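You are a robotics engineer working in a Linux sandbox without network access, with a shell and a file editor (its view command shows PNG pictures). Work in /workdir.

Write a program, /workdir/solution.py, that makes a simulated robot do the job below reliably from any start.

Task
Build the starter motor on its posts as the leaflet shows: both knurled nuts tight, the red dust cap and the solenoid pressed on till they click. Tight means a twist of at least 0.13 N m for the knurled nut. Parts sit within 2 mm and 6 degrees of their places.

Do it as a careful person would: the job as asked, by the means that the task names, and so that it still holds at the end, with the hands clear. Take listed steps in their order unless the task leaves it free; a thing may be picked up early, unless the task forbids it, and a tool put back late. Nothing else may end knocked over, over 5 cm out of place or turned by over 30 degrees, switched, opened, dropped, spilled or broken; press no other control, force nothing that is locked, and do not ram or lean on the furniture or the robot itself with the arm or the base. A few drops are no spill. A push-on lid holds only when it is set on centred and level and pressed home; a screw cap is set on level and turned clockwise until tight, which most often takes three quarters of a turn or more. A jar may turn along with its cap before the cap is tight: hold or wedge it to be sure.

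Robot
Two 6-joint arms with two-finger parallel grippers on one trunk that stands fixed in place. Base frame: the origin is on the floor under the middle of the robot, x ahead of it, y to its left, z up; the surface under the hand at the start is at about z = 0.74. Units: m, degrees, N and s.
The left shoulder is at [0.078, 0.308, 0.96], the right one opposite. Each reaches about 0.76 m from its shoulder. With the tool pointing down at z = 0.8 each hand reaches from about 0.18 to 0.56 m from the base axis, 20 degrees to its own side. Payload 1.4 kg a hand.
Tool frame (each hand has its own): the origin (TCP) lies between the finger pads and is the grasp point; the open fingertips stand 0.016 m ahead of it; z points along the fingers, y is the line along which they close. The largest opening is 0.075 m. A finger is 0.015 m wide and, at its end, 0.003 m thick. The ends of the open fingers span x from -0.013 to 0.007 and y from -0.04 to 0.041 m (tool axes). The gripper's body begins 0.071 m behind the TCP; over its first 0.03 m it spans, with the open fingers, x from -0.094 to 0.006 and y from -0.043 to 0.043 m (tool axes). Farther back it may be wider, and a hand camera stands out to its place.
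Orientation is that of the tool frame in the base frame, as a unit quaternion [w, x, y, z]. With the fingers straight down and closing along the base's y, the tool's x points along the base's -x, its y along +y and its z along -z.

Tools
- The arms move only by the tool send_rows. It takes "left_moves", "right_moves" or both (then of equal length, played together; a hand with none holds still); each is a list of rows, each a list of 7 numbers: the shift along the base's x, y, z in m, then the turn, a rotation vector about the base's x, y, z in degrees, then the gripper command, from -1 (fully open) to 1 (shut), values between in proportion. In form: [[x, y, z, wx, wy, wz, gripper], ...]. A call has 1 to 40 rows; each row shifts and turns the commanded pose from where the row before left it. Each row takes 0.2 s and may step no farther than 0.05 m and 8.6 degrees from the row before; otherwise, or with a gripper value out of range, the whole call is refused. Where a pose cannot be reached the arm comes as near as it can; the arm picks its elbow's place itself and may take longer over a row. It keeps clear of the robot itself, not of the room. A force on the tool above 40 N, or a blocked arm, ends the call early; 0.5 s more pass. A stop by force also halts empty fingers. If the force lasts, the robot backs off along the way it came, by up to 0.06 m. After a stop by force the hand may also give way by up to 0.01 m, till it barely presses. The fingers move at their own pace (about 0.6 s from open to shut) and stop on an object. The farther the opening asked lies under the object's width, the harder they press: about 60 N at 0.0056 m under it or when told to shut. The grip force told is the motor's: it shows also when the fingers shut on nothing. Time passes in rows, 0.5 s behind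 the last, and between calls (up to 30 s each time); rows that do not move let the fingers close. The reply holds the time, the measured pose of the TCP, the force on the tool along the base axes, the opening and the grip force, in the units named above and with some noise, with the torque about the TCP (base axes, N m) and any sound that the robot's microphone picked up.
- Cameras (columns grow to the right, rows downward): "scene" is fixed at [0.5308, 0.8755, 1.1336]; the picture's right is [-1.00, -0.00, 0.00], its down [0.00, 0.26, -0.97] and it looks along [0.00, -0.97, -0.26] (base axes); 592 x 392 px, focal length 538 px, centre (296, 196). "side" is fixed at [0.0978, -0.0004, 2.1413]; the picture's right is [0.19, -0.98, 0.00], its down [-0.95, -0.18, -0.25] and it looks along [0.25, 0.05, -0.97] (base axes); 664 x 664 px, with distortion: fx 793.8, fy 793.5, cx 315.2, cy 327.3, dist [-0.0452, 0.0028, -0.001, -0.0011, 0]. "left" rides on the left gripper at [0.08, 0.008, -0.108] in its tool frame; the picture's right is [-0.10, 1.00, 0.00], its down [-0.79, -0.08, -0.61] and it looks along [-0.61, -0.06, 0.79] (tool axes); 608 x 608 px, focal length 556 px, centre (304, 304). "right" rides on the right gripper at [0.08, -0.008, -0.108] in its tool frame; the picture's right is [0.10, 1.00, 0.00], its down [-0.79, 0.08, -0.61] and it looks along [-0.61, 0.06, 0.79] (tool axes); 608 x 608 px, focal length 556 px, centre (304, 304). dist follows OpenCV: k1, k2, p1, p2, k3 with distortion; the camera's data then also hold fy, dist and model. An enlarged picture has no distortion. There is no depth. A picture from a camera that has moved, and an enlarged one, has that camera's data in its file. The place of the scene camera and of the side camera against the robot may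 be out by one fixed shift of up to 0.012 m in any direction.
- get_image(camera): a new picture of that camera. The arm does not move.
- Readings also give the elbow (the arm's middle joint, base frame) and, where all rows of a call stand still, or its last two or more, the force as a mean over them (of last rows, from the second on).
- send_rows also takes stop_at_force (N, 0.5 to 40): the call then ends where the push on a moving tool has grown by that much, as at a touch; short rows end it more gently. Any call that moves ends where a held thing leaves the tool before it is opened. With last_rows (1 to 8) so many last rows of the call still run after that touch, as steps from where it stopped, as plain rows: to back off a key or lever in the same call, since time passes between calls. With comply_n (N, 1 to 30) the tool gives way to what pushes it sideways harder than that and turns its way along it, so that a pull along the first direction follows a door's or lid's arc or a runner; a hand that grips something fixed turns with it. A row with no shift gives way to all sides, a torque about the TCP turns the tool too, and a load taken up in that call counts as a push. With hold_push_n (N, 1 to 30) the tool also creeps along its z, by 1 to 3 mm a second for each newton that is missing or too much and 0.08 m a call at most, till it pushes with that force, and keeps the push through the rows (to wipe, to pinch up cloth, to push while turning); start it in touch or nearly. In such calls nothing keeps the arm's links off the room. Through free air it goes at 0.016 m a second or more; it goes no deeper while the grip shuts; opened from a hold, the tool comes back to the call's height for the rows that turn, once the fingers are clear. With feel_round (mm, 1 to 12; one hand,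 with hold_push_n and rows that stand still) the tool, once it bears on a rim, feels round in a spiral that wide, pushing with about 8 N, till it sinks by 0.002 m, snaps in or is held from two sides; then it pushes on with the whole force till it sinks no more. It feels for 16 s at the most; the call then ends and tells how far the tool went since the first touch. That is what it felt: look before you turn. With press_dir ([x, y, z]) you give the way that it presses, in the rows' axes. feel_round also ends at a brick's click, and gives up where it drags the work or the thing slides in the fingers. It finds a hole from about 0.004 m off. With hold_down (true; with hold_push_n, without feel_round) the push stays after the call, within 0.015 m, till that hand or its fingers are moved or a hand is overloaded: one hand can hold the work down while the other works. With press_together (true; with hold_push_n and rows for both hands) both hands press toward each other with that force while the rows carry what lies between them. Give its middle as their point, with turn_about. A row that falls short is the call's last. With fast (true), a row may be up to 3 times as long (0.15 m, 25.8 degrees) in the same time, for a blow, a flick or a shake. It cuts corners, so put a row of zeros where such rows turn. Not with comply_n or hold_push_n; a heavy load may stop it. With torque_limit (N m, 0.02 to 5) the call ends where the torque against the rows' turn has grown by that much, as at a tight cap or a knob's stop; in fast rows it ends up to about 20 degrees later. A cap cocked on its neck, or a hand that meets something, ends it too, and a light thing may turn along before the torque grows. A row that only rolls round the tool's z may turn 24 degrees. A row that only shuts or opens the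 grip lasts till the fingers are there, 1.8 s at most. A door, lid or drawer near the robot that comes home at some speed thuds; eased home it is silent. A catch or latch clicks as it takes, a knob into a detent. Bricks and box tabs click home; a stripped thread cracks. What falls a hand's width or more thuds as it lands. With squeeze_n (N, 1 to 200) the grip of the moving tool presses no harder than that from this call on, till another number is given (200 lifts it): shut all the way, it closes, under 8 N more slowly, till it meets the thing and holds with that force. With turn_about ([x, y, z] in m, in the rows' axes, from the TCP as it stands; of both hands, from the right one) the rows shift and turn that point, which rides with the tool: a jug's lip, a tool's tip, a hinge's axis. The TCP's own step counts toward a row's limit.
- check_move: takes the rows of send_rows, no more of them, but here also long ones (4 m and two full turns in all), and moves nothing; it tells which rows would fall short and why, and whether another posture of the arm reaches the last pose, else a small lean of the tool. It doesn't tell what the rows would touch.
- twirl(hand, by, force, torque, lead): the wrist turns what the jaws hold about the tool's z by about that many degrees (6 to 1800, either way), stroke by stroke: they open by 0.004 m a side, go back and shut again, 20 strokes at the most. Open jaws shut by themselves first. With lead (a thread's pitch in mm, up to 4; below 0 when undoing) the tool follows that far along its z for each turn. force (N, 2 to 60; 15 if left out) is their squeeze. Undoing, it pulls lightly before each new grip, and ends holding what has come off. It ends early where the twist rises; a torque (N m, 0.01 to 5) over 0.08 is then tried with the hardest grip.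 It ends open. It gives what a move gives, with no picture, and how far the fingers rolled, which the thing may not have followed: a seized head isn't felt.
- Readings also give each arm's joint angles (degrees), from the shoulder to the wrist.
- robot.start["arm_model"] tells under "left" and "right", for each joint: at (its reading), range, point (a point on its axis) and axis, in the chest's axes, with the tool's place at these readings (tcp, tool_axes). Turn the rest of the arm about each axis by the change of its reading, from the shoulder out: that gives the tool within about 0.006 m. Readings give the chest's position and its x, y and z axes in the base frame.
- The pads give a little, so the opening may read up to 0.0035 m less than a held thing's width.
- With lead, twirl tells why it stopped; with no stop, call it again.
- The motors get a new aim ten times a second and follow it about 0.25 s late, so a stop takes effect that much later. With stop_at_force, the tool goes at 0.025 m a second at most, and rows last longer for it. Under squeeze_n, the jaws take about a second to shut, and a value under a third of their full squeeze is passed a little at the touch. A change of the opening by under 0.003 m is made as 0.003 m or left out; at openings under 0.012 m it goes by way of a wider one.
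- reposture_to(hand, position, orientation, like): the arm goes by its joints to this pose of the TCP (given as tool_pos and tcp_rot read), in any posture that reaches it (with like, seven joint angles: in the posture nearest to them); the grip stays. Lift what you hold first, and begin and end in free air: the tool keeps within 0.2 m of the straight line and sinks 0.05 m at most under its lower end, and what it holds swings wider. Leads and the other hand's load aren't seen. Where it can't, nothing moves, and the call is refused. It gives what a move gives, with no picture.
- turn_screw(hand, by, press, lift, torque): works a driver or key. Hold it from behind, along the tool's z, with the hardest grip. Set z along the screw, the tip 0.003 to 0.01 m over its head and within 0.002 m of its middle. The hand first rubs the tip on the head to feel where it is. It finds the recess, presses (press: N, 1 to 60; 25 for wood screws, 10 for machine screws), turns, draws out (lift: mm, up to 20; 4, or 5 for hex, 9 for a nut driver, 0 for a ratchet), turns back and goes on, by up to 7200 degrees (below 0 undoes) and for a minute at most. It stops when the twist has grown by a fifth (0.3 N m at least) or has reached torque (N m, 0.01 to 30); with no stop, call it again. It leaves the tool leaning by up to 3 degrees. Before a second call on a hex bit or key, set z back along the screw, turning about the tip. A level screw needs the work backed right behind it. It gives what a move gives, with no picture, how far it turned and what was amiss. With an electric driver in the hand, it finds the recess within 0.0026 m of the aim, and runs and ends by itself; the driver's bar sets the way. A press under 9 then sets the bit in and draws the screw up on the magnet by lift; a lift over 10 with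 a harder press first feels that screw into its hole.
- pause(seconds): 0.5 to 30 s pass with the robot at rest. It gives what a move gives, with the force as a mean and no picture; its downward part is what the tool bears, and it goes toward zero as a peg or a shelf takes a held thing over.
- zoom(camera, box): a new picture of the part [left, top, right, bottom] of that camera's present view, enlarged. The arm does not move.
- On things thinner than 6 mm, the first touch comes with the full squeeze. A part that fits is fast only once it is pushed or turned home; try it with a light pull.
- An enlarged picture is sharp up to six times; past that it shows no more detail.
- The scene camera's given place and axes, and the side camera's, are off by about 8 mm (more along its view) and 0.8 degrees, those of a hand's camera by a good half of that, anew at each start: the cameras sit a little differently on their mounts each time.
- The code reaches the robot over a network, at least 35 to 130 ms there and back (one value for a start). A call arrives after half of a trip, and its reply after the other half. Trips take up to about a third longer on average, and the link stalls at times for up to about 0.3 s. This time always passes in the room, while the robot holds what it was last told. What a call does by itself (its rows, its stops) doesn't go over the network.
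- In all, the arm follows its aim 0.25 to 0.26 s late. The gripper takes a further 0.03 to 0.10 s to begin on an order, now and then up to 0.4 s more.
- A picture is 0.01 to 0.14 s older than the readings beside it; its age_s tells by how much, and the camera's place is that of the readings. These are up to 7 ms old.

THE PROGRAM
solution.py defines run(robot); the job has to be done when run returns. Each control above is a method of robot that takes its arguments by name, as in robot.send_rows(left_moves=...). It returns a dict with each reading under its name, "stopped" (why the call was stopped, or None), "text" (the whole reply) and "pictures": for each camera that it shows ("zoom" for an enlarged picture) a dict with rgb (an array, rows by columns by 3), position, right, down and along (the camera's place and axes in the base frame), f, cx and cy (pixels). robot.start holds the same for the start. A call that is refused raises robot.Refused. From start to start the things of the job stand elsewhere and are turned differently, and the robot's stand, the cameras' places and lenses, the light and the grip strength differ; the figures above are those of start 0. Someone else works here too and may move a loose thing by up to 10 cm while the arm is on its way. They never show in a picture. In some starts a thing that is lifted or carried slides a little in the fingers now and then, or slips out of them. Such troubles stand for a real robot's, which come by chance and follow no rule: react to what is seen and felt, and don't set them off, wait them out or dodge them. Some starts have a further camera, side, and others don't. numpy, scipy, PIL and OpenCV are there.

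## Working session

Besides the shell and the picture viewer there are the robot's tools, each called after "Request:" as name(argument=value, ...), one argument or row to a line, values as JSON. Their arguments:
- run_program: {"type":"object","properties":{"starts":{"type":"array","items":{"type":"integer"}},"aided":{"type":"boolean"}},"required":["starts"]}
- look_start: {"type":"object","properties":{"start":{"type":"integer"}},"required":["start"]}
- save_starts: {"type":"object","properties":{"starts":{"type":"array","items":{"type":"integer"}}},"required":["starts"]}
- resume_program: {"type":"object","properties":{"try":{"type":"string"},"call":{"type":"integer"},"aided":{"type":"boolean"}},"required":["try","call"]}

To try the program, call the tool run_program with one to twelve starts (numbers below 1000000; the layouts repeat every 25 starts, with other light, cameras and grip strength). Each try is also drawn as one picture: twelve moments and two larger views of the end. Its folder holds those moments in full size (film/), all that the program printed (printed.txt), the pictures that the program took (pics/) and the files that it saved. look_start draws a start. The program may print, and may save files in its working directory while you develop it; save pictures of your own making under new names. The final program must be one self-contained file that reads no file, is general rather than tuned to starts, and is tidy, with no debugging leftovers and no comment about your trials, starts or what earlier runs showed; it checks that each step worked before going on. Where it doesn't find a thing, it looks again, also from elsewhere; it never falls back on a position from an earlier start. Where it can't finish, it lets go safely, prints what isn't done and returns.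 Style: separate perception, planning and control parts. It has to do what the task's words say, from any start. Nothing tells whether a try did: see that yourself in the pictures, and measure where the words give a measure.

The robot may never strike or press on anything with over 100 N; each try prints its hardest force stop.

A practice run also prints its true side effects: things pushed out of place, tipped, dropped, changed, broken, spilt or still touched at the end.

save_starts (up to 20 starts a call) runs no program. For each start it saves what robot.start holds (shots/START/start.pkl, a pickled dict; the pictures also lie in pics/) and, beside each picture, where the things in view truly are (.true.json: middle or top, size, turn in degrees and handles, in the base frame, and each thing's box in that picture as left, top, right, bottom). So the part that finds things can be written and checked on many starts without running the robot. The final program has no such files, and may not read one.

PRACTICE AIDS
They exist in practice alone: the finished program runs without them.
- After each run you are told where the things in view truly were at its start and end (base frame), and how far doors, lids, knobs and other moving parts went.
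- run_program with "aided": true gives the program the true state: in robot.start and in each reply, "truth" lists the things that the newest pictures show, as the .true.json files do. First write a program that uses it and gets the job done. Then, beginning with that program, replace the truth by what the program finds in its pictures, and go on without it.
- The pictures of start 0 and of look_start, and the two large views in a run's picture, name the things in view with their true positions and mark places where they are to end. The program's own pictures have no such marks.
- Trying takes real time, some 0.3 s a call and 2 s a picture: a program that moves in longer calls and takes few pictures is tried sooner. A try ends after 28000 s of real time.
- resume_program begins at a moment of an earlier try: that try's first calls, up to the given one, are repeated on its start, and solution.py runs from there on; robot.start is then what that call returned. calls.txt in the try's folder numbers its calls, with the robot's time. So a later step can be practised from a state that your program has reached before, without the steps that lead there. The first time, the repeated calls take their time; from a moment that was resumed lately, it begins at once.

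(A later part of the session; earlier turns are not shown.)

```bash
cd /workdir && cat src/o_insertion.py
```

```text
from n_handling import *


class Insertion(Placing):
    """Takes a held part down onto its seat, watched by both hands' cameras. Heights are in mm above the board."""

    def __init__(self, job, transfer):
        super().__init__(job, transfer)
        self.step = self.site.step
        self.gate = self.step.gates[0]
        self.last = self.step.seat[2] + self.give.lift / MM
        self.watchers, self.steady = [self.hand], False

    @property
    def seat(self):
        """The seat, right under the middle of the tight spot that is next."""
        drift = self.world.drift(self.step, self.gate.height + self.gate.lead)
        return shifted(self.world.bench @ seat_pose(self.step), drift * self.gate.on_base)

    def tool_at(self, height):
        return raised(self.tool_for(self.seat), EZ * (height - self.step.seat[2]) * MM)

    def offset(self, lead=0):
        """Where a point on the part's axis is: its miss across, and the height of the foot."""
        point = apply(inv(self.seat) @ self.tool @ self.load.T, EZ * lead * MM) / MM
        return point + EZ * (self.step.seat[2] - lead)

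    @property
    def height(self):
        return self.offset()[2]

    def point(self, height):
        return self.seat[:3, 3] + EZ * (height - self.step.seat[2]) * MM

    def look(self, height):
        """Measures the part against the motor."""
        views, load = self.sight.motor_views(self.watchers, self.point(height)), self.load
        fit = self.sight.measure_load(self.hand, views, self.steady)
        if self.step.base:
            self.sight.measure_built(self.world.built_part(self.step.base), views)
        note("load", views, [(load.kind.shape, fit.seen_at), (self.world.motor_shape(), [self.world.bench] * 2)], fit=fit,
             anchors=np.array([v.anchor_score for v in views]), moved=motion_between(self.tool @ load.T, fit.T, fit.T[:3, 3]))
        if not any(view.anchored for view in views):
            raise Stuck("the motor can't be made out")
        if fit.score > 0.35:
            load.T, load.score, self.steady = inv(self.tool) @ fit.T, fit.score, True

    def check_way(self):
        """Makes sure that the hand still has room on the way down, with the part lying in it as it does."""
        tools = np.array([self.tool_at(height) for height in np.linspace(self.gate.height + 3, self.last, 5)])
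        width = self.load.width
        if self.site.others.clearance(tools, width, width, enough=MM).min() < -1.2 * MM or solve_joints(self.hand, tools)[1].min() < 1.5:
            raise Stuck(f"the {self.load.kind.name} has shifted in the hand")

    def align(self, above, aside):
        """Brings the part to a height over the next tight spot, so placed that the shoulder alone will swing it in."""
        height, lead, play, _ = self.gate
        rig, hand, dropped = self.rig, self.hand, self.last > height + 1
        if self.height > above + 10:
            rig.go_straight(hand, self.tool_at(above + 5), 0.008, rest=2, free=True)
        across = max((0.45 if dropped else 0.55) * play, 0.35)
        tolerances = across, across, min(above - height - 1, 1.6), 2.0, 2.0, 1.5 if self.step.kind.period else 10
        for attempt in range(4 if dropped else 3):
            self.look(height + lead)
            self.check_way()
            sink = jacobian(hand, rig.joints(hand), self.point(height + lead))[:3, 1]
            goal = raised(self.tool_at(above), (sink / sink[2] * [1, 1, 0] * (above - height) * (not dropped) + aside) * MM)
            point = apply(self.load.T, EZ * lead * MM)
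            note("miss", miss=rig.miss(hand, goal, point, tolerances) * in_metres(tolerances), foot=self.offset(lead))
            if rig.is_within(hand, goal, point, np.multiply(tolerances, 1.25 + 0.15 * attempt)):
                break
            rig.settle(hand, goal, point, tolerances, 7 if dropped else 5)

    def swing_down(self, depth, strain=0.7):
        """Lowers the part with the shoulder alone, until it is at a depth or bears on something."""
        rig, arm = self.rig, self.arm
        for _ in range(5):
            sink = jacobian(self.hand, rig.joints(self.hand), self.point(self.height))[2, 1]
            if self.height < depth + 1 or (arm.way[1] > 0 and arm.strain[1] > strain):
                break
            rig.step_joints(self.hand, SHOULDER_JOINT * min(self.height - depth, 6) * MM / -sink, rest=1)
            note("swing", foot=self.offset(), strain=arm.strain)
        return self.height < depth + 1.4

    def wiggle(self, push, radius):
        """Bears down lightly and circles about the seat's axis."""
        self.arm.push, centre = push, self.tool_at(self.height)
        circle = [raised(centre, heading(a) * radius * MM * min(a / 270, 1, (900 - a) / 180)) for a in range(45, 901, 45)]
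        self.rig.follow(self.hand, circle, rest=1)
        self.arm.push = 0.0
        note("wiggle", foot=self.offset(), strain=self.arm.strain)

    def enter(self, gate, depth):
        """Takes the part through a tight spot, feeling round for it where it does not go in at once."""
        self.gate = gate
        above = max(np.clip(self.height, gate.height + 2, gate.height + 3), self.last)
        for attempt, aside in enumerate((0 * EX, 0 * EX, EY, -EY, -EX, EX)):
            self.align(above, aside * gate.play)
            if self.last > gate.height + 1 or self.goes_in(depth, attempt):
                return
            self.rig.go_straight(self.hand, self.tool_at(above + 1), 0.004, rest=1)
            self.steady = False
        raise Stuck(f"the {self.load.kind.name} does not go in")

    def goes_in(self, depth, attempt):
        if not self.swing_down(depth):
            self.wiggle(min(1.5 + attempt, 4), min(2 + 0.7 * attempt, 4))
        return self.height < depth + 1.4

    def lower(self):
        """Lets the part down where it is guided."""
        if self.last >= self.step.gates[-1].height - 2.5:
            return
        enough = self.last + (2.5 if self.give.lift else 1.0)
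        if self.height > enough + 3:
            self.rig.go_straight(self.hand, self.tool_at(self.last), 0.005, rest=1)
            note("down", foot=self.offset(), strain=self.arm.strain)
        for push in (1.5, 3):
            if self.height > enough and not self.swing_down(enough - 1.5):
                self.wiggle(push, 1.5)
        if self.height > max(self.last, self.step.seat[2] + self.step.slide) + 3.5:
            raise Stuck(f"the {self.load.kind.name} does not go down")

    def approach(self):
        hand, kind, first = self.hand, self.step.kind, self.gate.height
        hover, lowest = self.tool_at(first + 12), self.tool_at(self.last)
        sweep = np.array([raised(hover, self.give.carry), hover, lowest, raised(lowest, self.give.way)])
        self.mover.go_to(hand, sweep[0])
        self.mover.make_room(hand, sweep[:2])
        self.arm.exit = [tool[:3, 3] for tool in sweep[1::-1]]
        self.rig.go_straight(hand, hover, 0.012, rest=2, free=True)
        points = [heading(a) * kind.shape.girth + EZ * z for a in range(0, 360, 45) for z in (0.003, kind.height / 2)]
        self.watchers = self.mover.watch(hand, self.point(first + 3) + np.array(points), self.tool_at(first + 3), sweep)

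    def run(self):
        """Returns views of the seat after the hand has left it."""
        step = self.step
        self.approach()
        for gate, floor in zip(step.gates, [gate.height + 2 for gate in step.gates[1:]] + [self.last]):
            if self.height > gate.height - 1 and self.last < gate.height + 4:
                self.enter(gate, max(gate.height - 3.5, floor, self.last))
        self.lower()
        self.release(self.give.opening, self.give.way)
        return self.sight.motor_views(self.watchers, self.point(step.seat[2] + step.kind.height / MM))


class PlanetInsertion(Insertion):
    """A planet is taken down until it has caught its pin, or as far as the ring's rim lets the fingers go."""

    def __init__(self, job, transfer):
        super().__init__(job, transfer)
        self.rim, self.pin = (gate.height for gate in self.step.gates)
        self.last = self.pin - 2

    def check_way(self):
        if self.fingertips() < 0 or gap(self.tool_at(self.last), raised(self.planned, EZ * (self.last - self.step.seat[2]) * MM))[1] > 14:
            raise Stuck("the planet gear has shifted in the hand")

    def fingertips(self):
        return apply(inv(self.load.T), gripper_points(np.array([self.arm.width]))[0])[:, 2].min() / MM

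    def goes_in(self, depth, attempt):
        if self.swing_down(depth, strain=0.45):
            return True
        note("tips", tips=self.fingertips())
        if self.gate.height > self.pin or self.rim - self.fingertips() < self.pin - 1.2:
            return False
        self.look(self.pin)
        return math.hypot(*self.offset()[:2]) < 0.55 + 0.1 * attempt


class PressFit(Insertion):
    """A part that is pressed on till it clicks."""

    def goes_in(self, depth, attempt):
        if not self.swing_down(depth):
            self.wiggle(2 + attempt / 2, 2)
        return self.height < max(self.gate.height - 1.5, depth + 1.4)

    def lower(self):
        rig, hand, arm, seat = self.rig, self.hand, self.arm, self.step.seat[2]
        rig.heard = ""
        if self.height > seat + 10:
            rig.go_straight(hand, self.tool_at(seat + 6), 0.005, rest=1)
            note("down", foot=self.offset(), strain=arm.strain)
        self.swing_down(seat)
        if self.height > seat + 5:
            self.wiggle(3, 1.5)
        for push in range(3, 37, 3):
            before = self.offset()
            if "snap" in rig.heard:
                break
            if push == 18:
                rig.play({hand: [arm.aim]}, squeeze_n=max(self.load.kind.squeeze, 40))
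            arm.push = push
            rig.play({hand: [arm.aim]}, pace=0.2, rest=1)
            note("press", push=push, foot=self.offset(), strain=arm.strain, F=rig.reply[hand + "_wrist_force"], heard=rig.heard)
            if np.linalg.norm(self.offset() - before) > 9 or math.hypot(*self.offset()[:2]) > 4 + 0.15 * push:
                break
        arm.push = 0.0
        rig.play({hand: [arm.aim]}, pace=0.3, rest=1)
        if "snap" not in rig.heard:
            self.look(seat + 5)
            if self.height > seat + 0.7:
                raise Stuck(f"the {self.load.kind.name} has not clicked")


class NutInsertion(Insertion):
    """A nut is set on the end of its stud, where the thread begins."""

    THREAD = 164.5

    def goes_in(self, depth, attempt):
        if not self.swing_down(self.THREAD):
            self.wiggle(min(1.5 + attempt, 4), min(1.5 + 0.7 * attempt, 4))
        return self.height < self.THREAD + 2

    def lower(self):
        pass


INSERTIONS = {PLANET: PlanetInsertion, CAP: PressFit, SOLENOID: PressFit, NUT: NutInsertion}


class Tightening(Skill):
    """Turns a nut down its stud, in strokes about the stud's axis. Heights are in mm above the nut's seat."""

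    PITCH, CLEAR, TIGHT = 1.0, 0.15, 0.18

    def __init__(self, job, step, nut):
        self.seat, self.nut = job.world.seat(step), nut
        self.axis = np.r_[self.seat[:2, 3], job.world.board_top]
        plan = best_stroke(job.world, self.axis, nut)
        if plan is None:
            raise Stuck("there is no way to turn the nut")
        hand, self.stroke, self.entry = plan
        super().__init__(job, hand)
        self.watchers, self.height, self.at = [hand], 0.0, self.entry

    def tools(self, rows, lift=0.0):
        return raised(self.stroke[rows], np.multiply.outer(self.height + lift, EZ * MM))

    def look(self):
        views = self.sight.motor_views(self.watchers, apply(self.world.bench, self.nut.middle), without=self.nut)
        fit = self.sight.measure_nut(self.nut, views)
        note("nut", views, [(NUT.shape, fit.seen_at)], fit=fit, moved=motion_between(self.seat, fit.T, self.seat[:3, 3]), anchors=np.array([v.anchor_score for v in views]))
        if fit.score > 0.5 and any(view.anchored for view in views):
            self.height = (fit.T[2, 3] - self.seat[2, 3]) / MM
            self.nut.T = inv(self.world.bench) @ shifted(self.seat, EZ * self.height * MM)

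    def swing(self, to, lift=0.0, **options):
        """Turns the hand to a pose of the stroke, rising on the way by lift."""
        if to != self.at:
            rows = [*range(self.at, to, 4 if to > self.at else -4)[1:], to]
            self.rig.follow(self.hand, self.tools(rows, lift * (np.array(rows) != to)), pace=3.0, fast=True, rest=1, **options)
            self.at = to

    def take_hold(self, squeeze):
        self.swing(0, lift=3, free=True)
        self.rig.settle(self.hand, self.tools(0), EZ * 12 * MM, (2.2, 2.2, 1.3, 3, 3, 5), 4)
        self.rig.shut(self.hand, squeeze)
        if abs(self.arm.width - 16.6 * MM) > 2 * MM:
            raise Stuck("the grip has missed the nut")

    def turn(self, rows):
        """Turns the nut on by some poses of the stroke. Tells the twist there, beyond that of a nut that runs free."""
        to = min(self.at + rows, len(self.stroke) - 1)
        self.height -= (to - self.at) * STROKE_STEP / 360 * self.PITCH
        self.swing(to)
        twist = self.rig.reply[self.hand + "_torque"][2]
        note("turn", at=to, h=round(self.height, 2), w=self.arm.width, T=twist, s6=round(self.arm.strain[5], 2), heard=self.rig.heard)
        return twist - np.median(self.arm.free_twists or [0.04])

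    def let_go(self, look):
        self.rig.let_go(self.hand, NUT_OPENING)
        if look:
            self.swing(0, lift=3, free=True)
            self.look()

    def approach(self):
        above = raised(self.stroke[self.entry], EZ * NUT_HEADROOM)
        sweep = np.r_[self.stroke[::6], self.stroke[-1:], above[None]]
        self.mover.make_room(self.hand, sweep)
        self.mover.go_to(self.hand, above, NUT_OPENING)
        points = self.seat[:3, 3] + np.array([heading(a) * 10 + EZ * z for a in range(0, 360, 45) for z in (2, 11)]) * MM
        self.watchers = self.mover.watch(self.hand, points, self.stroke[0], sweep)
        self.look()
        self.rig.settle(self.hand, above, EZ * 12 * MM, (2.5, 2.5, 5, 3, 3, 5), 3)
        self.arm.exit = [above[:3, 3]]
        self.rig.go_straight(self.hand, self.tools(self.entry), 0.012, rest=2, free=True)

    def run_down(self):
        """Spins the nut in whole strokes with a light grip, until it is just clear of its seat."""
        seen = self.height
        for stroke in range(48):
            rows = int((self.height - self.CLEAR) / self.PITCH * 360 / STROKE_STEP)
            if rows < 12:
                return
            self.take_hold(10 + 5 * (stroke // 16))
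            self.turn(rows)
            self.arm.free_twists.append(self.rig.reply[self.hand + "_torque"][2])
            look = stroke % 4 == 3 or rows <= self.at
            self.let_go(look)
            if stroke % 12 == 11:
                if self.height > seen - 0.5:
                    break
                seen = self.height
        raise Stuck("the nut does not run down its stud")

    def pull_tight(self):
        """Turns the nut in short steps until the twist has risen, and then on until the jaws have slipped round it."""
        for stroke in range(8):
            self.take_hold(32 + 7 * (stroke // 3))
            twists = []
            while self.at < len(self.stroke) - 1 and max(twists[:-3], default=0) < self.TIGHT:
                twists.append(self.turn(3))
            self.let_go(look=True)
            if max(twists[:-2], default=0) >= self.TIGHT and self.height < 0.8:
                return
        raise Stuck("the nut does not get tight")

    def run(self, tight):
        self.approach()
        self.run_down()
        if tight:
            self.pull_tight()
        self.swing(self.entry, lift=3, free=True)
        self.rig.go_straight(self.hand, raised(self.stroke[self.entry], EZ * NUT_HEADROOM), 0.012)
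        self.arm.exit = []
```

```bash
cd /workdir && cat src/e_fitting.py src/ee_colours.py
```

```text
from d_parts import *

EDGE_BIAS = 0.08 * MM


class View:
    """A picture with its camera's pose (x right, y down, z ahead)."""

    def __init__(self, rgb, f, centre, camera):
        self.rgb, self.f, self.centre, self.camera = rgb, f, np.array(centre, float), camera
        self.size = np.array(rgb.shape[1::-1])
        self.doubt, self.doubt_point, self.hands, self.balance = np.zeros((6, 6)), np.zeros(3), [], None
        self.paint_maps = {}

    @property
    def eye(self):
        return self.camera[:3, 3]

    def project(self, points):
        local = (np.asarray(points) - self.eye) @ self.camera[:3, :3]
        return local[..., :2] / np.maximum(local[..., 2:], 1e-3) * self.f + self.centre

    def rays(self, pixels):
        flat = (np.asarray(pixels, float) - self.centre) / self.f
        return np.concatenate([flat, np.ones_like(flat[..., :1])], -1) @ self.camera[:3, :3].T

    def on_level(self, pixels, z):
        rays = self.rays(pixels)
        return self.eye + rays * ((z - self.eye[2]) / np.minimum(rays[..., 2:], -1e-3))

    def pixel_size(self, point):
        return max((point - self.eye) @ self.camera[:3, 2], 0.02) / self.f

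    def shows(self, pixels, border=3):
        return ((pixels > border) & (pixels < self.size - border)).all(-1)

    @functools.lru_cache(20)
    def gradients(self, level):
        """Colour gradients of the picture shrunk by 2**level, in 256ths of its noise floor."""
        image = np.log(self.rgb.astype(np.float32) + 30)
        if level:
            image = cv2.resize(image, None, fx=0.5 ** level, fy=0.5 ** level, interpolation=cv2.INTER_AREA)
        image = cv2.GaussianBlur(image, (0, 0), 0.7 if level else 0.9)
        gx, gy = cv2.Scharr(image, -1, 1, 0) / 32, cv2.Scharr(image, -1, 0, 1) / 32
        floor = np.clip(3.0 * np.median(np.sqrt((gx[::3, ::3] ** 2 + gy[::3, ::3] ** 2).sum(2))), 0.016, 0.04)
        return (np.dstack([gx, gy]) * np.float32(256 / floor)).astype(np.int16)

    def find_edges(self, pixels, normals, spread):
        """Offsets (pixels) along the normals to the likeliest edges near by, and how distinct those are (0 to 1)."""
        level = int(np.clip(math.log2(max(np.median(spread), 1) / 1.6), 0, 3))
        scale = 2 ** level
        reach = int(min(3 * np.max(spread) / scale + 2, 24))
        steps = np.arange(-reach, reach + 1, dtype=np.float32)
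        spots = ((pixels / scale - 0.5)[:, None] + normals[:, None] * steps[:, None]).astype(np.float32)
        g = cv2.remap(self.gradients(level), spots[..., 0], spots[..., 1], cv2.INTER_LINEAR) / np.float32(256)
        nx, ny = (normals[:, None, k:k + 1].astype(np.float32) for k in (0, 1))
        across = ((g[..., :3] * nx + g[..., 3:] * ny) ** 2).sum(2)
        aligned = across / ((g ** 2).sum(2) + 1e-6)
        g = np.sqrt(across)
        before, here, after = g[:, :-2], g[:, 1:-1], g[:, 2:]
        offsets = (steps[1:-1] + 0.5 * (after - before) / np.maximum(2 * here - before - after, 1e-6)) * scale
        distinct = (across / (across + 1) * aligned ** 3)[:, 1:-1] * ((here >= before) & (here > after))
        merit = distinct * np.sqrt(here) / (1 + (offsets / spread[:, None]) ** 2 / 2) ** 2
        rows, best = np.arange(len(pixels)), merit.argmax(1)
        found = distinct[rows, best]
        return np.where(found > 0, offsets[rows, best], 0.0), found


def seen_edges(shape, T, view, occluders=(), most=600):
    """The edge points of a shape at pose T that a view shows, in the shape's frame."""
    edges = shape.outline(apply(inv(T), view.eye), most)
    points = apply(T, edges[0])
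    keep = view.shows(view.project(points)) & ((points - view.eye) @ view.camera[:3, 2] > 0.03)
    keep[keep] = ~hidden(view.eye, points[keep], [*occluders, *view.hands])
    return [e[keep] for e in edges]


def project_edges(view, T, points, tangents):
    """World points, their pixels, the edges' normals in the picture, and pixels moved along those per metre."""
    world = apply(T, points)
    R = view.camera[:3, :3]
    local, along = (world - view.eye) @ R, tangents @ T[:3, :3].T @ R
    flat = local[:, :2] / local[:, 2:]
    direction = along[:, :2] - flat * along[:, 2:]
    normals = direction[:, ::-1] * [1, -1] / (np.linalg.norm(direction, axis=1, keepdims=True) + 1e-9)
    rates = np.c_[normals, -(normals * flat).sum(1)] * (view.f / local[:, 2:]) @ R.T
    return world, flat * view.f + view.centre, normals, rates


def stiffness(shift, tilt, R=None):
    """Information matrix of a pose from its spreads (mm, degrees; one or three values) along the axes R."""
    spreads = np.r_[np.broadcast_to(shift, 3) * MM, np.radians(np.broadcast_to(tilt, 3))]
    axes = np.kron(np.eye(2), np.eye(3) if R is None else R)
    return axes @ np.diag(spreads ** -2.0) @ axes.T


def carried(offset):
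    """Turns a small motion (shift, turn) about one point into the same motion about the point offset from it."""
    M = np.eye(6)
    M[:3, 3:] = np.cross(offset, np.eye(3))
    return M


def nudged(T, motion, point):
    return shifted(turned_about(T, rot(motion[3:]), point), motion[:3])


def motion_between(A, B, point):
    """The small motion about a point that takes pose A to pose B."""
    M = B @ inv(A)
    return np.r_[apply(M, point) - point, rotvec(M[:3, :3])]


class Fit:
    """A fitted pose, the share of its edges that each view bears out, and its information about a point."""

    def __init__(self, T, scores, counts, information, point, seen_at):
        self.T, self.scores, self.counts = T, np.array(scores), np.array(counts)
        self.information, self.point, self.seen_at = information, point, seen_at
        self.count = self.counts.sum()
        self.score = self.scores @ self.counts / max(self.count, 1)

    def covariance(self, point):
        M = carried(point - self.point)
        return M @ np.linalg.inv(self.information) @ M.T


def view_doubt(view, shape, point):
    """Covariance of where a view puts a shape that no number of edges makes smaller."""
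    ray = point - view.eye
    M = carried(point - view.doubt_point)
    doubt = M @ view.doubt @ M.T + np.diag([EDGE_BIAS ** 2] * 3 + [(EDGE_BIAS / shape.radius) ** 2] * 3)
    doubt[:3, :3] += np.outer(ray, ray) * (1.5 * EDGE_BIAS / shape.radius) ** 2
    return doubt


def match_edges(view, T, edges, spread):
    """For each edge point: the picture's nearest edge, how distinct that is, the search width and a weight."""
    points, tangents, rough, contour = edges
    world, pixels, normals, _ = project_edges(view, T, points, tangents)
    size = view.pixel_size(world.mean(0))
    width = np.hypot(max(spread / size, 1.0), rough / size)
    offsets, distinct = view.find_edges(pixels, normals, width)
    return pixels + normals * offsets[:, None], distinct, width, np.where(contour, 1.0, 0.6)


def fit_pose(shape, start, views, prior, occluders=(), slack=2.0, pivot=None, expected=None, most=600, finest=0.12,
             edges=None):
    """Pulls a shape's edges onto the edges of the views. slack (mm) is how far off the start may be.

    prior is the information matrix about the pose expected (the start if left out), for shifts of the pivot
    (in the shape's frame) and turns about it. Each view may see the shape a little off, as its doubt allows."""
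    pivot = shape.middle if pivot is None else pivot
    expected = start if expected is None else expected
    T, information, offsets = start, prior, np.zeros((len(views), 6))
    scores, counts = np.zeros(len(views)), np.zeros(len(views))
    finest = max(finest * MM, min(view.pixel_size(apply(T, shape.middle)) for view in views))
    stages = max(int(math.log(finest / (slack * MM)) / math.log(0.62) + 0.6), 0)
    spreads = [slack * MM * 0.62 ** k for k in range(stages)] + [finest] * 2
    M = carried(T[:3, :3] @ (pivot - shape.middle))
    doubts = [M @ view_doubt(view, shape, apply(T, shape.middle)) @ M.T for view in views]
    given, edges = edges, [edges] * len(views)
    for stage, spread in enumerate(spreads):
        seen_at = [nudged(T, offset, apply(T, pivot)) for offset in offsets]
        if given is None and (stage % 3 == 0 or stage == len(spreads) - 1):
            edges = [seen_edges(shape, at, view, occluders, most) for view, at in zip(views, seen_at)]
        matches = {k: match_edges(view, seen_at[k], edges[k], spread)
                   for k, view in enumerate(views) if len(edges[k][0]) > 3}
        for _ in range(2):
            centre = apply(T, pivot)
            information, pull = prior.copy(), -prior @ motion_between(expected, T, apply(expected, pivot))
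            terms, scores[:], counts[:] = {}, 0, 0
            for k, (targets, distinct, width, weight) in matches.items():
                world, pixels, normals, rates = project_edges(views[k], nudged(T, offsets[k], centre), *edges[k][:2])
                residual = ((targets - pixels) * normals).sum(1)
                J = np.c_[rates, np.cross(world - centre, rates)]
                w = distinct * weight / (1 + (residual / width) ** 2) ** 1.5 / (2 * width) ** 2
                H = (J.T * w) @ J
                K = np.linalg.inv(np.eye(6) + H @ doubts[k])
                terms[k] = K @ H, K @ (J.T @ (w * residual) + H @ offsets[k])
                information, pull = information + terms[k][0], pull + terms[k][1]
                borne = np.minimum(distinct * 1.5, 1) / (1 + (residual / width / 1.5) ** 4)
                scores[k], counts[k] = borne @ weight / weight.sum(), len(weight)
            step = np.linalg.solve(information, pull)
            T = nudged(T, step, centre)
            for k, (H, b) in terms.items():
                offsets[k] = doubts[k] @ (b - H @ step)
    centre = apply(T, pivot)
    return Fit(T, scores, counts, information, centre, [nudged(T, offset, centre) for offset in offsets])


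@functools.lru_cache(16)
def orientation_maps(view, level):
    """For each of eight edge directions, how well each pixel of the shrunk picture shows an edge that way, in hundredths."""
    g = view.gradients(level) / np.float32(256)
    gx, gy = cv2.split(g[..., :3]), cv2.split(g[..., 3:])
    xx, xy, yy = (sum(a * b for a, b in zip(*pair)) for pair in ((gx, gx), (gx, gy), (gy, gy)))
    maps = []
    for a in np.arange(8) * np.pi / 8:
        across = xx * math.cos(a) ** 2 + xy * math.sin(2 * a) + yy * math.sin(a) ** 2
        maps.append(100 * across / (across + 3) * np.square(np.square(across / (xx + yy + 1e-6))))
    clutter = cv2.blur(sum(maps) / 8, (9, 9))
    return np.pad((np.array(maps) - clutter).round().astype(np.int8), ((0, 0), (128, 128), (128, 128)))


def slide_search(shape, T, view, reach, occluders=(), grain=0.7, most=150, edges=None):
    """Slides a shape across the picture by up to reach (mm); gives the best match's merit and shift in pixels."""
    size = view.pixel_size(apply(T, shape.middle))
    level = int(np.clip(round(math.log2(grain * MM / size)), 0, 3))
    scale = 2 ** level
    points, tangents, _, contour = edges or seen_edges(shape, T, view, occluders, most)
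    if len(points) < 8:
        return 0.0, np.zeros(2)
    _, pixels, normals, _ = project_edges(view, T, points, tangents)
    maps = orientation_maps(view, level)
    w = int(np.clip(reach * MM / size / scale, 1, 120))
    bins = np.round(np.arctan2(normals[:, 1], normals[:, 0]) * 8 / np.pi).astype(int) % 8
    spots = np.clip(pixels / scale, 0, view.size / scale - 1).astype(int) + 128
    total = np.zeros((2 * w + 1, 2 * w + 1), np.float32)
    for k, (u, v), outer in zip(bins.tolist(), spots.tolist(), contour.tolist()):
        patch = maps[k, v - w:v + w + 1, u - w:u + w + 1]
        total += patch * np.float32(0.01 if outer else 0.006)
    v, u = np.unravel_index(total.argmax(), total.shape)
    return total[v, u] / np.where(contour, 1.0, 0.6).sum(), np.array([u - w, v - w], float) * scale


def pose_merits(shape, poses, view, edges, grain):
    """How well a view's edges bear out each of many poses near the one that the edge points were taken for."""
    points, tangents, _, contour = edges
    level = int(np.clip(round(math.log2(grain * MM / view.pixel_size(apply(poses[0], shape.middle)))), 0, 3))
    local = inv(view.camera) @ poses
    turned = local[:, :3, :3].transpose(0, 2, 1)
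    points, tangents = points @ turned + local[:, None, :3, 3], tangents @ turned
    flat = points[..., :2] / np.maximum(points[..., 2:], 0.01)
    along = tangents[..., :2] - flat * tangents[..., 2:]
    bins = np.round(np.arctan2(-along[..., 0], along[..., 1]) * 8 / np.pi).astype(int) % 8
    spots = np.clip((flat * view.f + view.centre) / 2 ** level, -9, view.size / 2 ** level + 9).astype(int) + 128
    return orientation_maps(view, level)[bins, spots[..., 1], spots[..., 0]] @ np.where(contour, 0.01, 0.006)


def likeliest_poses(shape, poses, views, occluders, grain, count=3):
    """Those of many poses that some views bear out best, no two of them alike. The first pose is the expected one."""
    merits = np.zeros(len(poses))
    for view in views:
        edges = seen_edges(shape, poses[0], view, occluders, 120)
        if len(edges[0]):
            merits += pose_merits(shape, poses, view, edges, grain)
    marks = poses[:, :3, :3] @ (shape.middle[:, None] + np.eye(3) * shape.radius / 2) + poses[:, :3, 3:]
    chosen = []
    for _ in range(count):
        chosen.append(merits.argmax())
        merits[np.linalg.norm(marks - marks[chosen[-1]], axis=1).max(1) < 3 * grain * MM] = -np.inf
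    return poses[chosen]


def poses_near(T, point, shifts, turns):
    """A pose itself, and then that pose turned about a point and shifted in all the ways given."""
    turned = np.array([turned_about(T, R, point) for R in turns])
    poses = np.tile(turned, (len(shifts), 1, 1))
    poses[:, :3, 3] += np.repeat(shifts, len(turned), 0)
    return np.concatenate([T[None], poses])


def slid(T, view, shift, point, level=False):
    """The pose moved so that point goes by shift pixels: at the same depth, or with level at the same height."""
    pixel = view.project(point) + shift
    if level:
        return shifted(T, view.on_level(pixel, point[2]) - point)
    return shifted(T, view.eye + view.rays(pixel) * ((point - view.eye) @ view.camera[:3, 2]) - point)


def swung(T, view, shift, point):
    """The pose turned about the camera so that point goes by shift pixels."""
    return turned_about(T, aligning(point - view.eye, view.rays(view.project(point) + shift)), view.eye)
from e_fitting import *

# For each paint its tint (log red and log blue against green), how far that spreads, and the range of its log
# brightness, all as a camera shows them once its balance has been set by the board.
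PAINTS = {"board": (-0.165, 0.2, 0.04, -0.6, 0.35), "wood": (0.167, -0.2, 0.04, -0.6, 0.4),
          "white": (0.04, 0.02, 0.07, -0.25, 1), "steel": (0.035, 0.05, 0.1, -0.6, 1), "dark": (0.02, 0.07, 0.13, -1.7, 0),
          "black": (0, 0.1, 0.13, -3, -0.9), "brass": (0.15, -0.44, 0.11, -1.1, 1), "gold": (0.27, -0.68, 0.16, -1.2, 1),
          "copper": (0.6, -0.43, 0.17, -1.5, 1), "brown": (0.75, -0.28, 0.13, -1.3, 1), "blue": (-0.46, 0.62, 0.15, -1.6, 1),
          "red": (1.15, 0, 0.25, -1.7, 1)}
SHRINK = 2


def tints(view):
    """Log red and log blue against green, and log brightness, of the shrunk picture."""
    image = cv2.resize(view.rgb, None, fx=1 / SHRINK, fy=1 / SHRINK, interpolation=cv2.INTER_AREA)
    r, g, b = np.log(image.astype(np.float32) + 12).transpose(2, 0, 1)
    return np.dstack([r - g, b - g, (r + g + b) / 3])


def balance_of(views):
    """The colour cast and brightness of a camera, from pictures that show much of the board."""
    pixels = np.vstack([tints(view)[::2, ::2].reshape(-1, 3) for view in views])
    pixels = pixels[pixels[:, 2] > np.percentile(pixels[:, 2], 90) - 0.8]
    return np.median(pixels[pixels[:, 1] - pixels[:, 0] > 0.22], 0) - np.float32([*PAINTS["board"][:2], 0])


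def likeness(colours, paint):
    """How much some tints are like a paint, from 0 to 1."""
    red, blue, spread, darkest, brightest = PAINTS[paint]
    r, b, light = colours.transpose(2, 0, 1)
    return np.exp(-0.5 * (((r - red) ** 2 + (b - blue) ** 2) / spread ** 2 + ((light - light.clip(darkest, brightest)) / 0.15) ** 2))


def paint_map(view, paint):
    """How surely each pixel of the shrunk picture shows a paint rather than the ground or something else."""
    if paint not in view.paint_maps:
        colours = tints(view) - view.balance
        mine, ground = likeness(colours, paint), sum(likeness(colours, name) for name in ("board", "wood") if name != paint)
        view.paint_maps[paint] = (mine / (mine + 3 * ground + 0.08) * 255).astype(np.uint8)
    return view.paint_maps[paint]


def open_map(view, bodies):
    """Which pixels of the shrunk picture are not taken up by some bodies."""
    mask = np.full(tuple(view.size[::-1] // SHRINK), 255, np.uint8)
    for shape, T in [*bodies, *view.hands]:
        for points in shape.hulls():
            points = apply(T, points)
            points = points[(points - view.eye) @ view.camera[:3, 2] > 0.01]
            if len(points) > 2:
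                cv2.fillConvexPoly(mask, cv2.convexHull((view.project(points) / SHRINK).clip(-9000, 9000).astype(np.int32)), 0)
    return cv2.erode(mask, np.ones((3, 3), np.uint8))


def look_up(image, view, points):
    """The values (0 to 1) of a shrunk map at some points; 0 outside the picture."""
    pixels = (view.project(points.reshape(-1, 3)) / SHRINK).clip(-1, view.size // SHRINK).astype(int) + 1
    return np.pad(image, 1)[pixels[:, 1], pixels[:, 0]].reshape(points.shape[:-1]) / 255


def paints_seen(kind, T, views, occluders):
    """For each paint of a part at a pose: how surely the views show it at points where they should.

    Steel walls are left out, since they only mirror the ground."""
    shape, seen = kind.shape, {}
    for view in views:
        eye = apply(inv(T), view.eye)
        depth, solid = shape.cast(eye, shape.bulk())
        met = np.isfinite(depth)
        local = eye + (shape.bulk()[met] - eye) * depth[met, None]
        paints = np.array(shape.paints)[solid[met]]
        if kind is FRAME:
            paints[LABEL.covers(local)] = "white"
        points = apply(T, local)
        shown = view.shows(view.project(points)) & ~hidden(view.eye, points, [*occluders, *view.hands])
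        shown &= (paints != "steel") | (shape.distance(local + T[2, :3] * MM) > 0.4 * MM)
        for paint in set(paints[shown].tolist()):
            seen.setdefault(paint, []).extend(look_up(paint_map(view, paint), view, points[shown & (paints == paint)]))
    return list(seen.values())


def paint_share(kind, T, views, occluders):
    """How much of what the views would show of a part at a pose has that part's paints."""
    return np.mean(sum(paints_seen(kind, T, views, occluders), []) or 0.0)


def least_paint_share(kind, T, views, occluders):
    """The same for that one of its main paints which shows the least."""
    seen = paints_seen(kind, T, views, occluders)
    return min((np.mean(values) for values in seen if len(values) > 0.3 * max(map(len, seen))), default=0.0)
```

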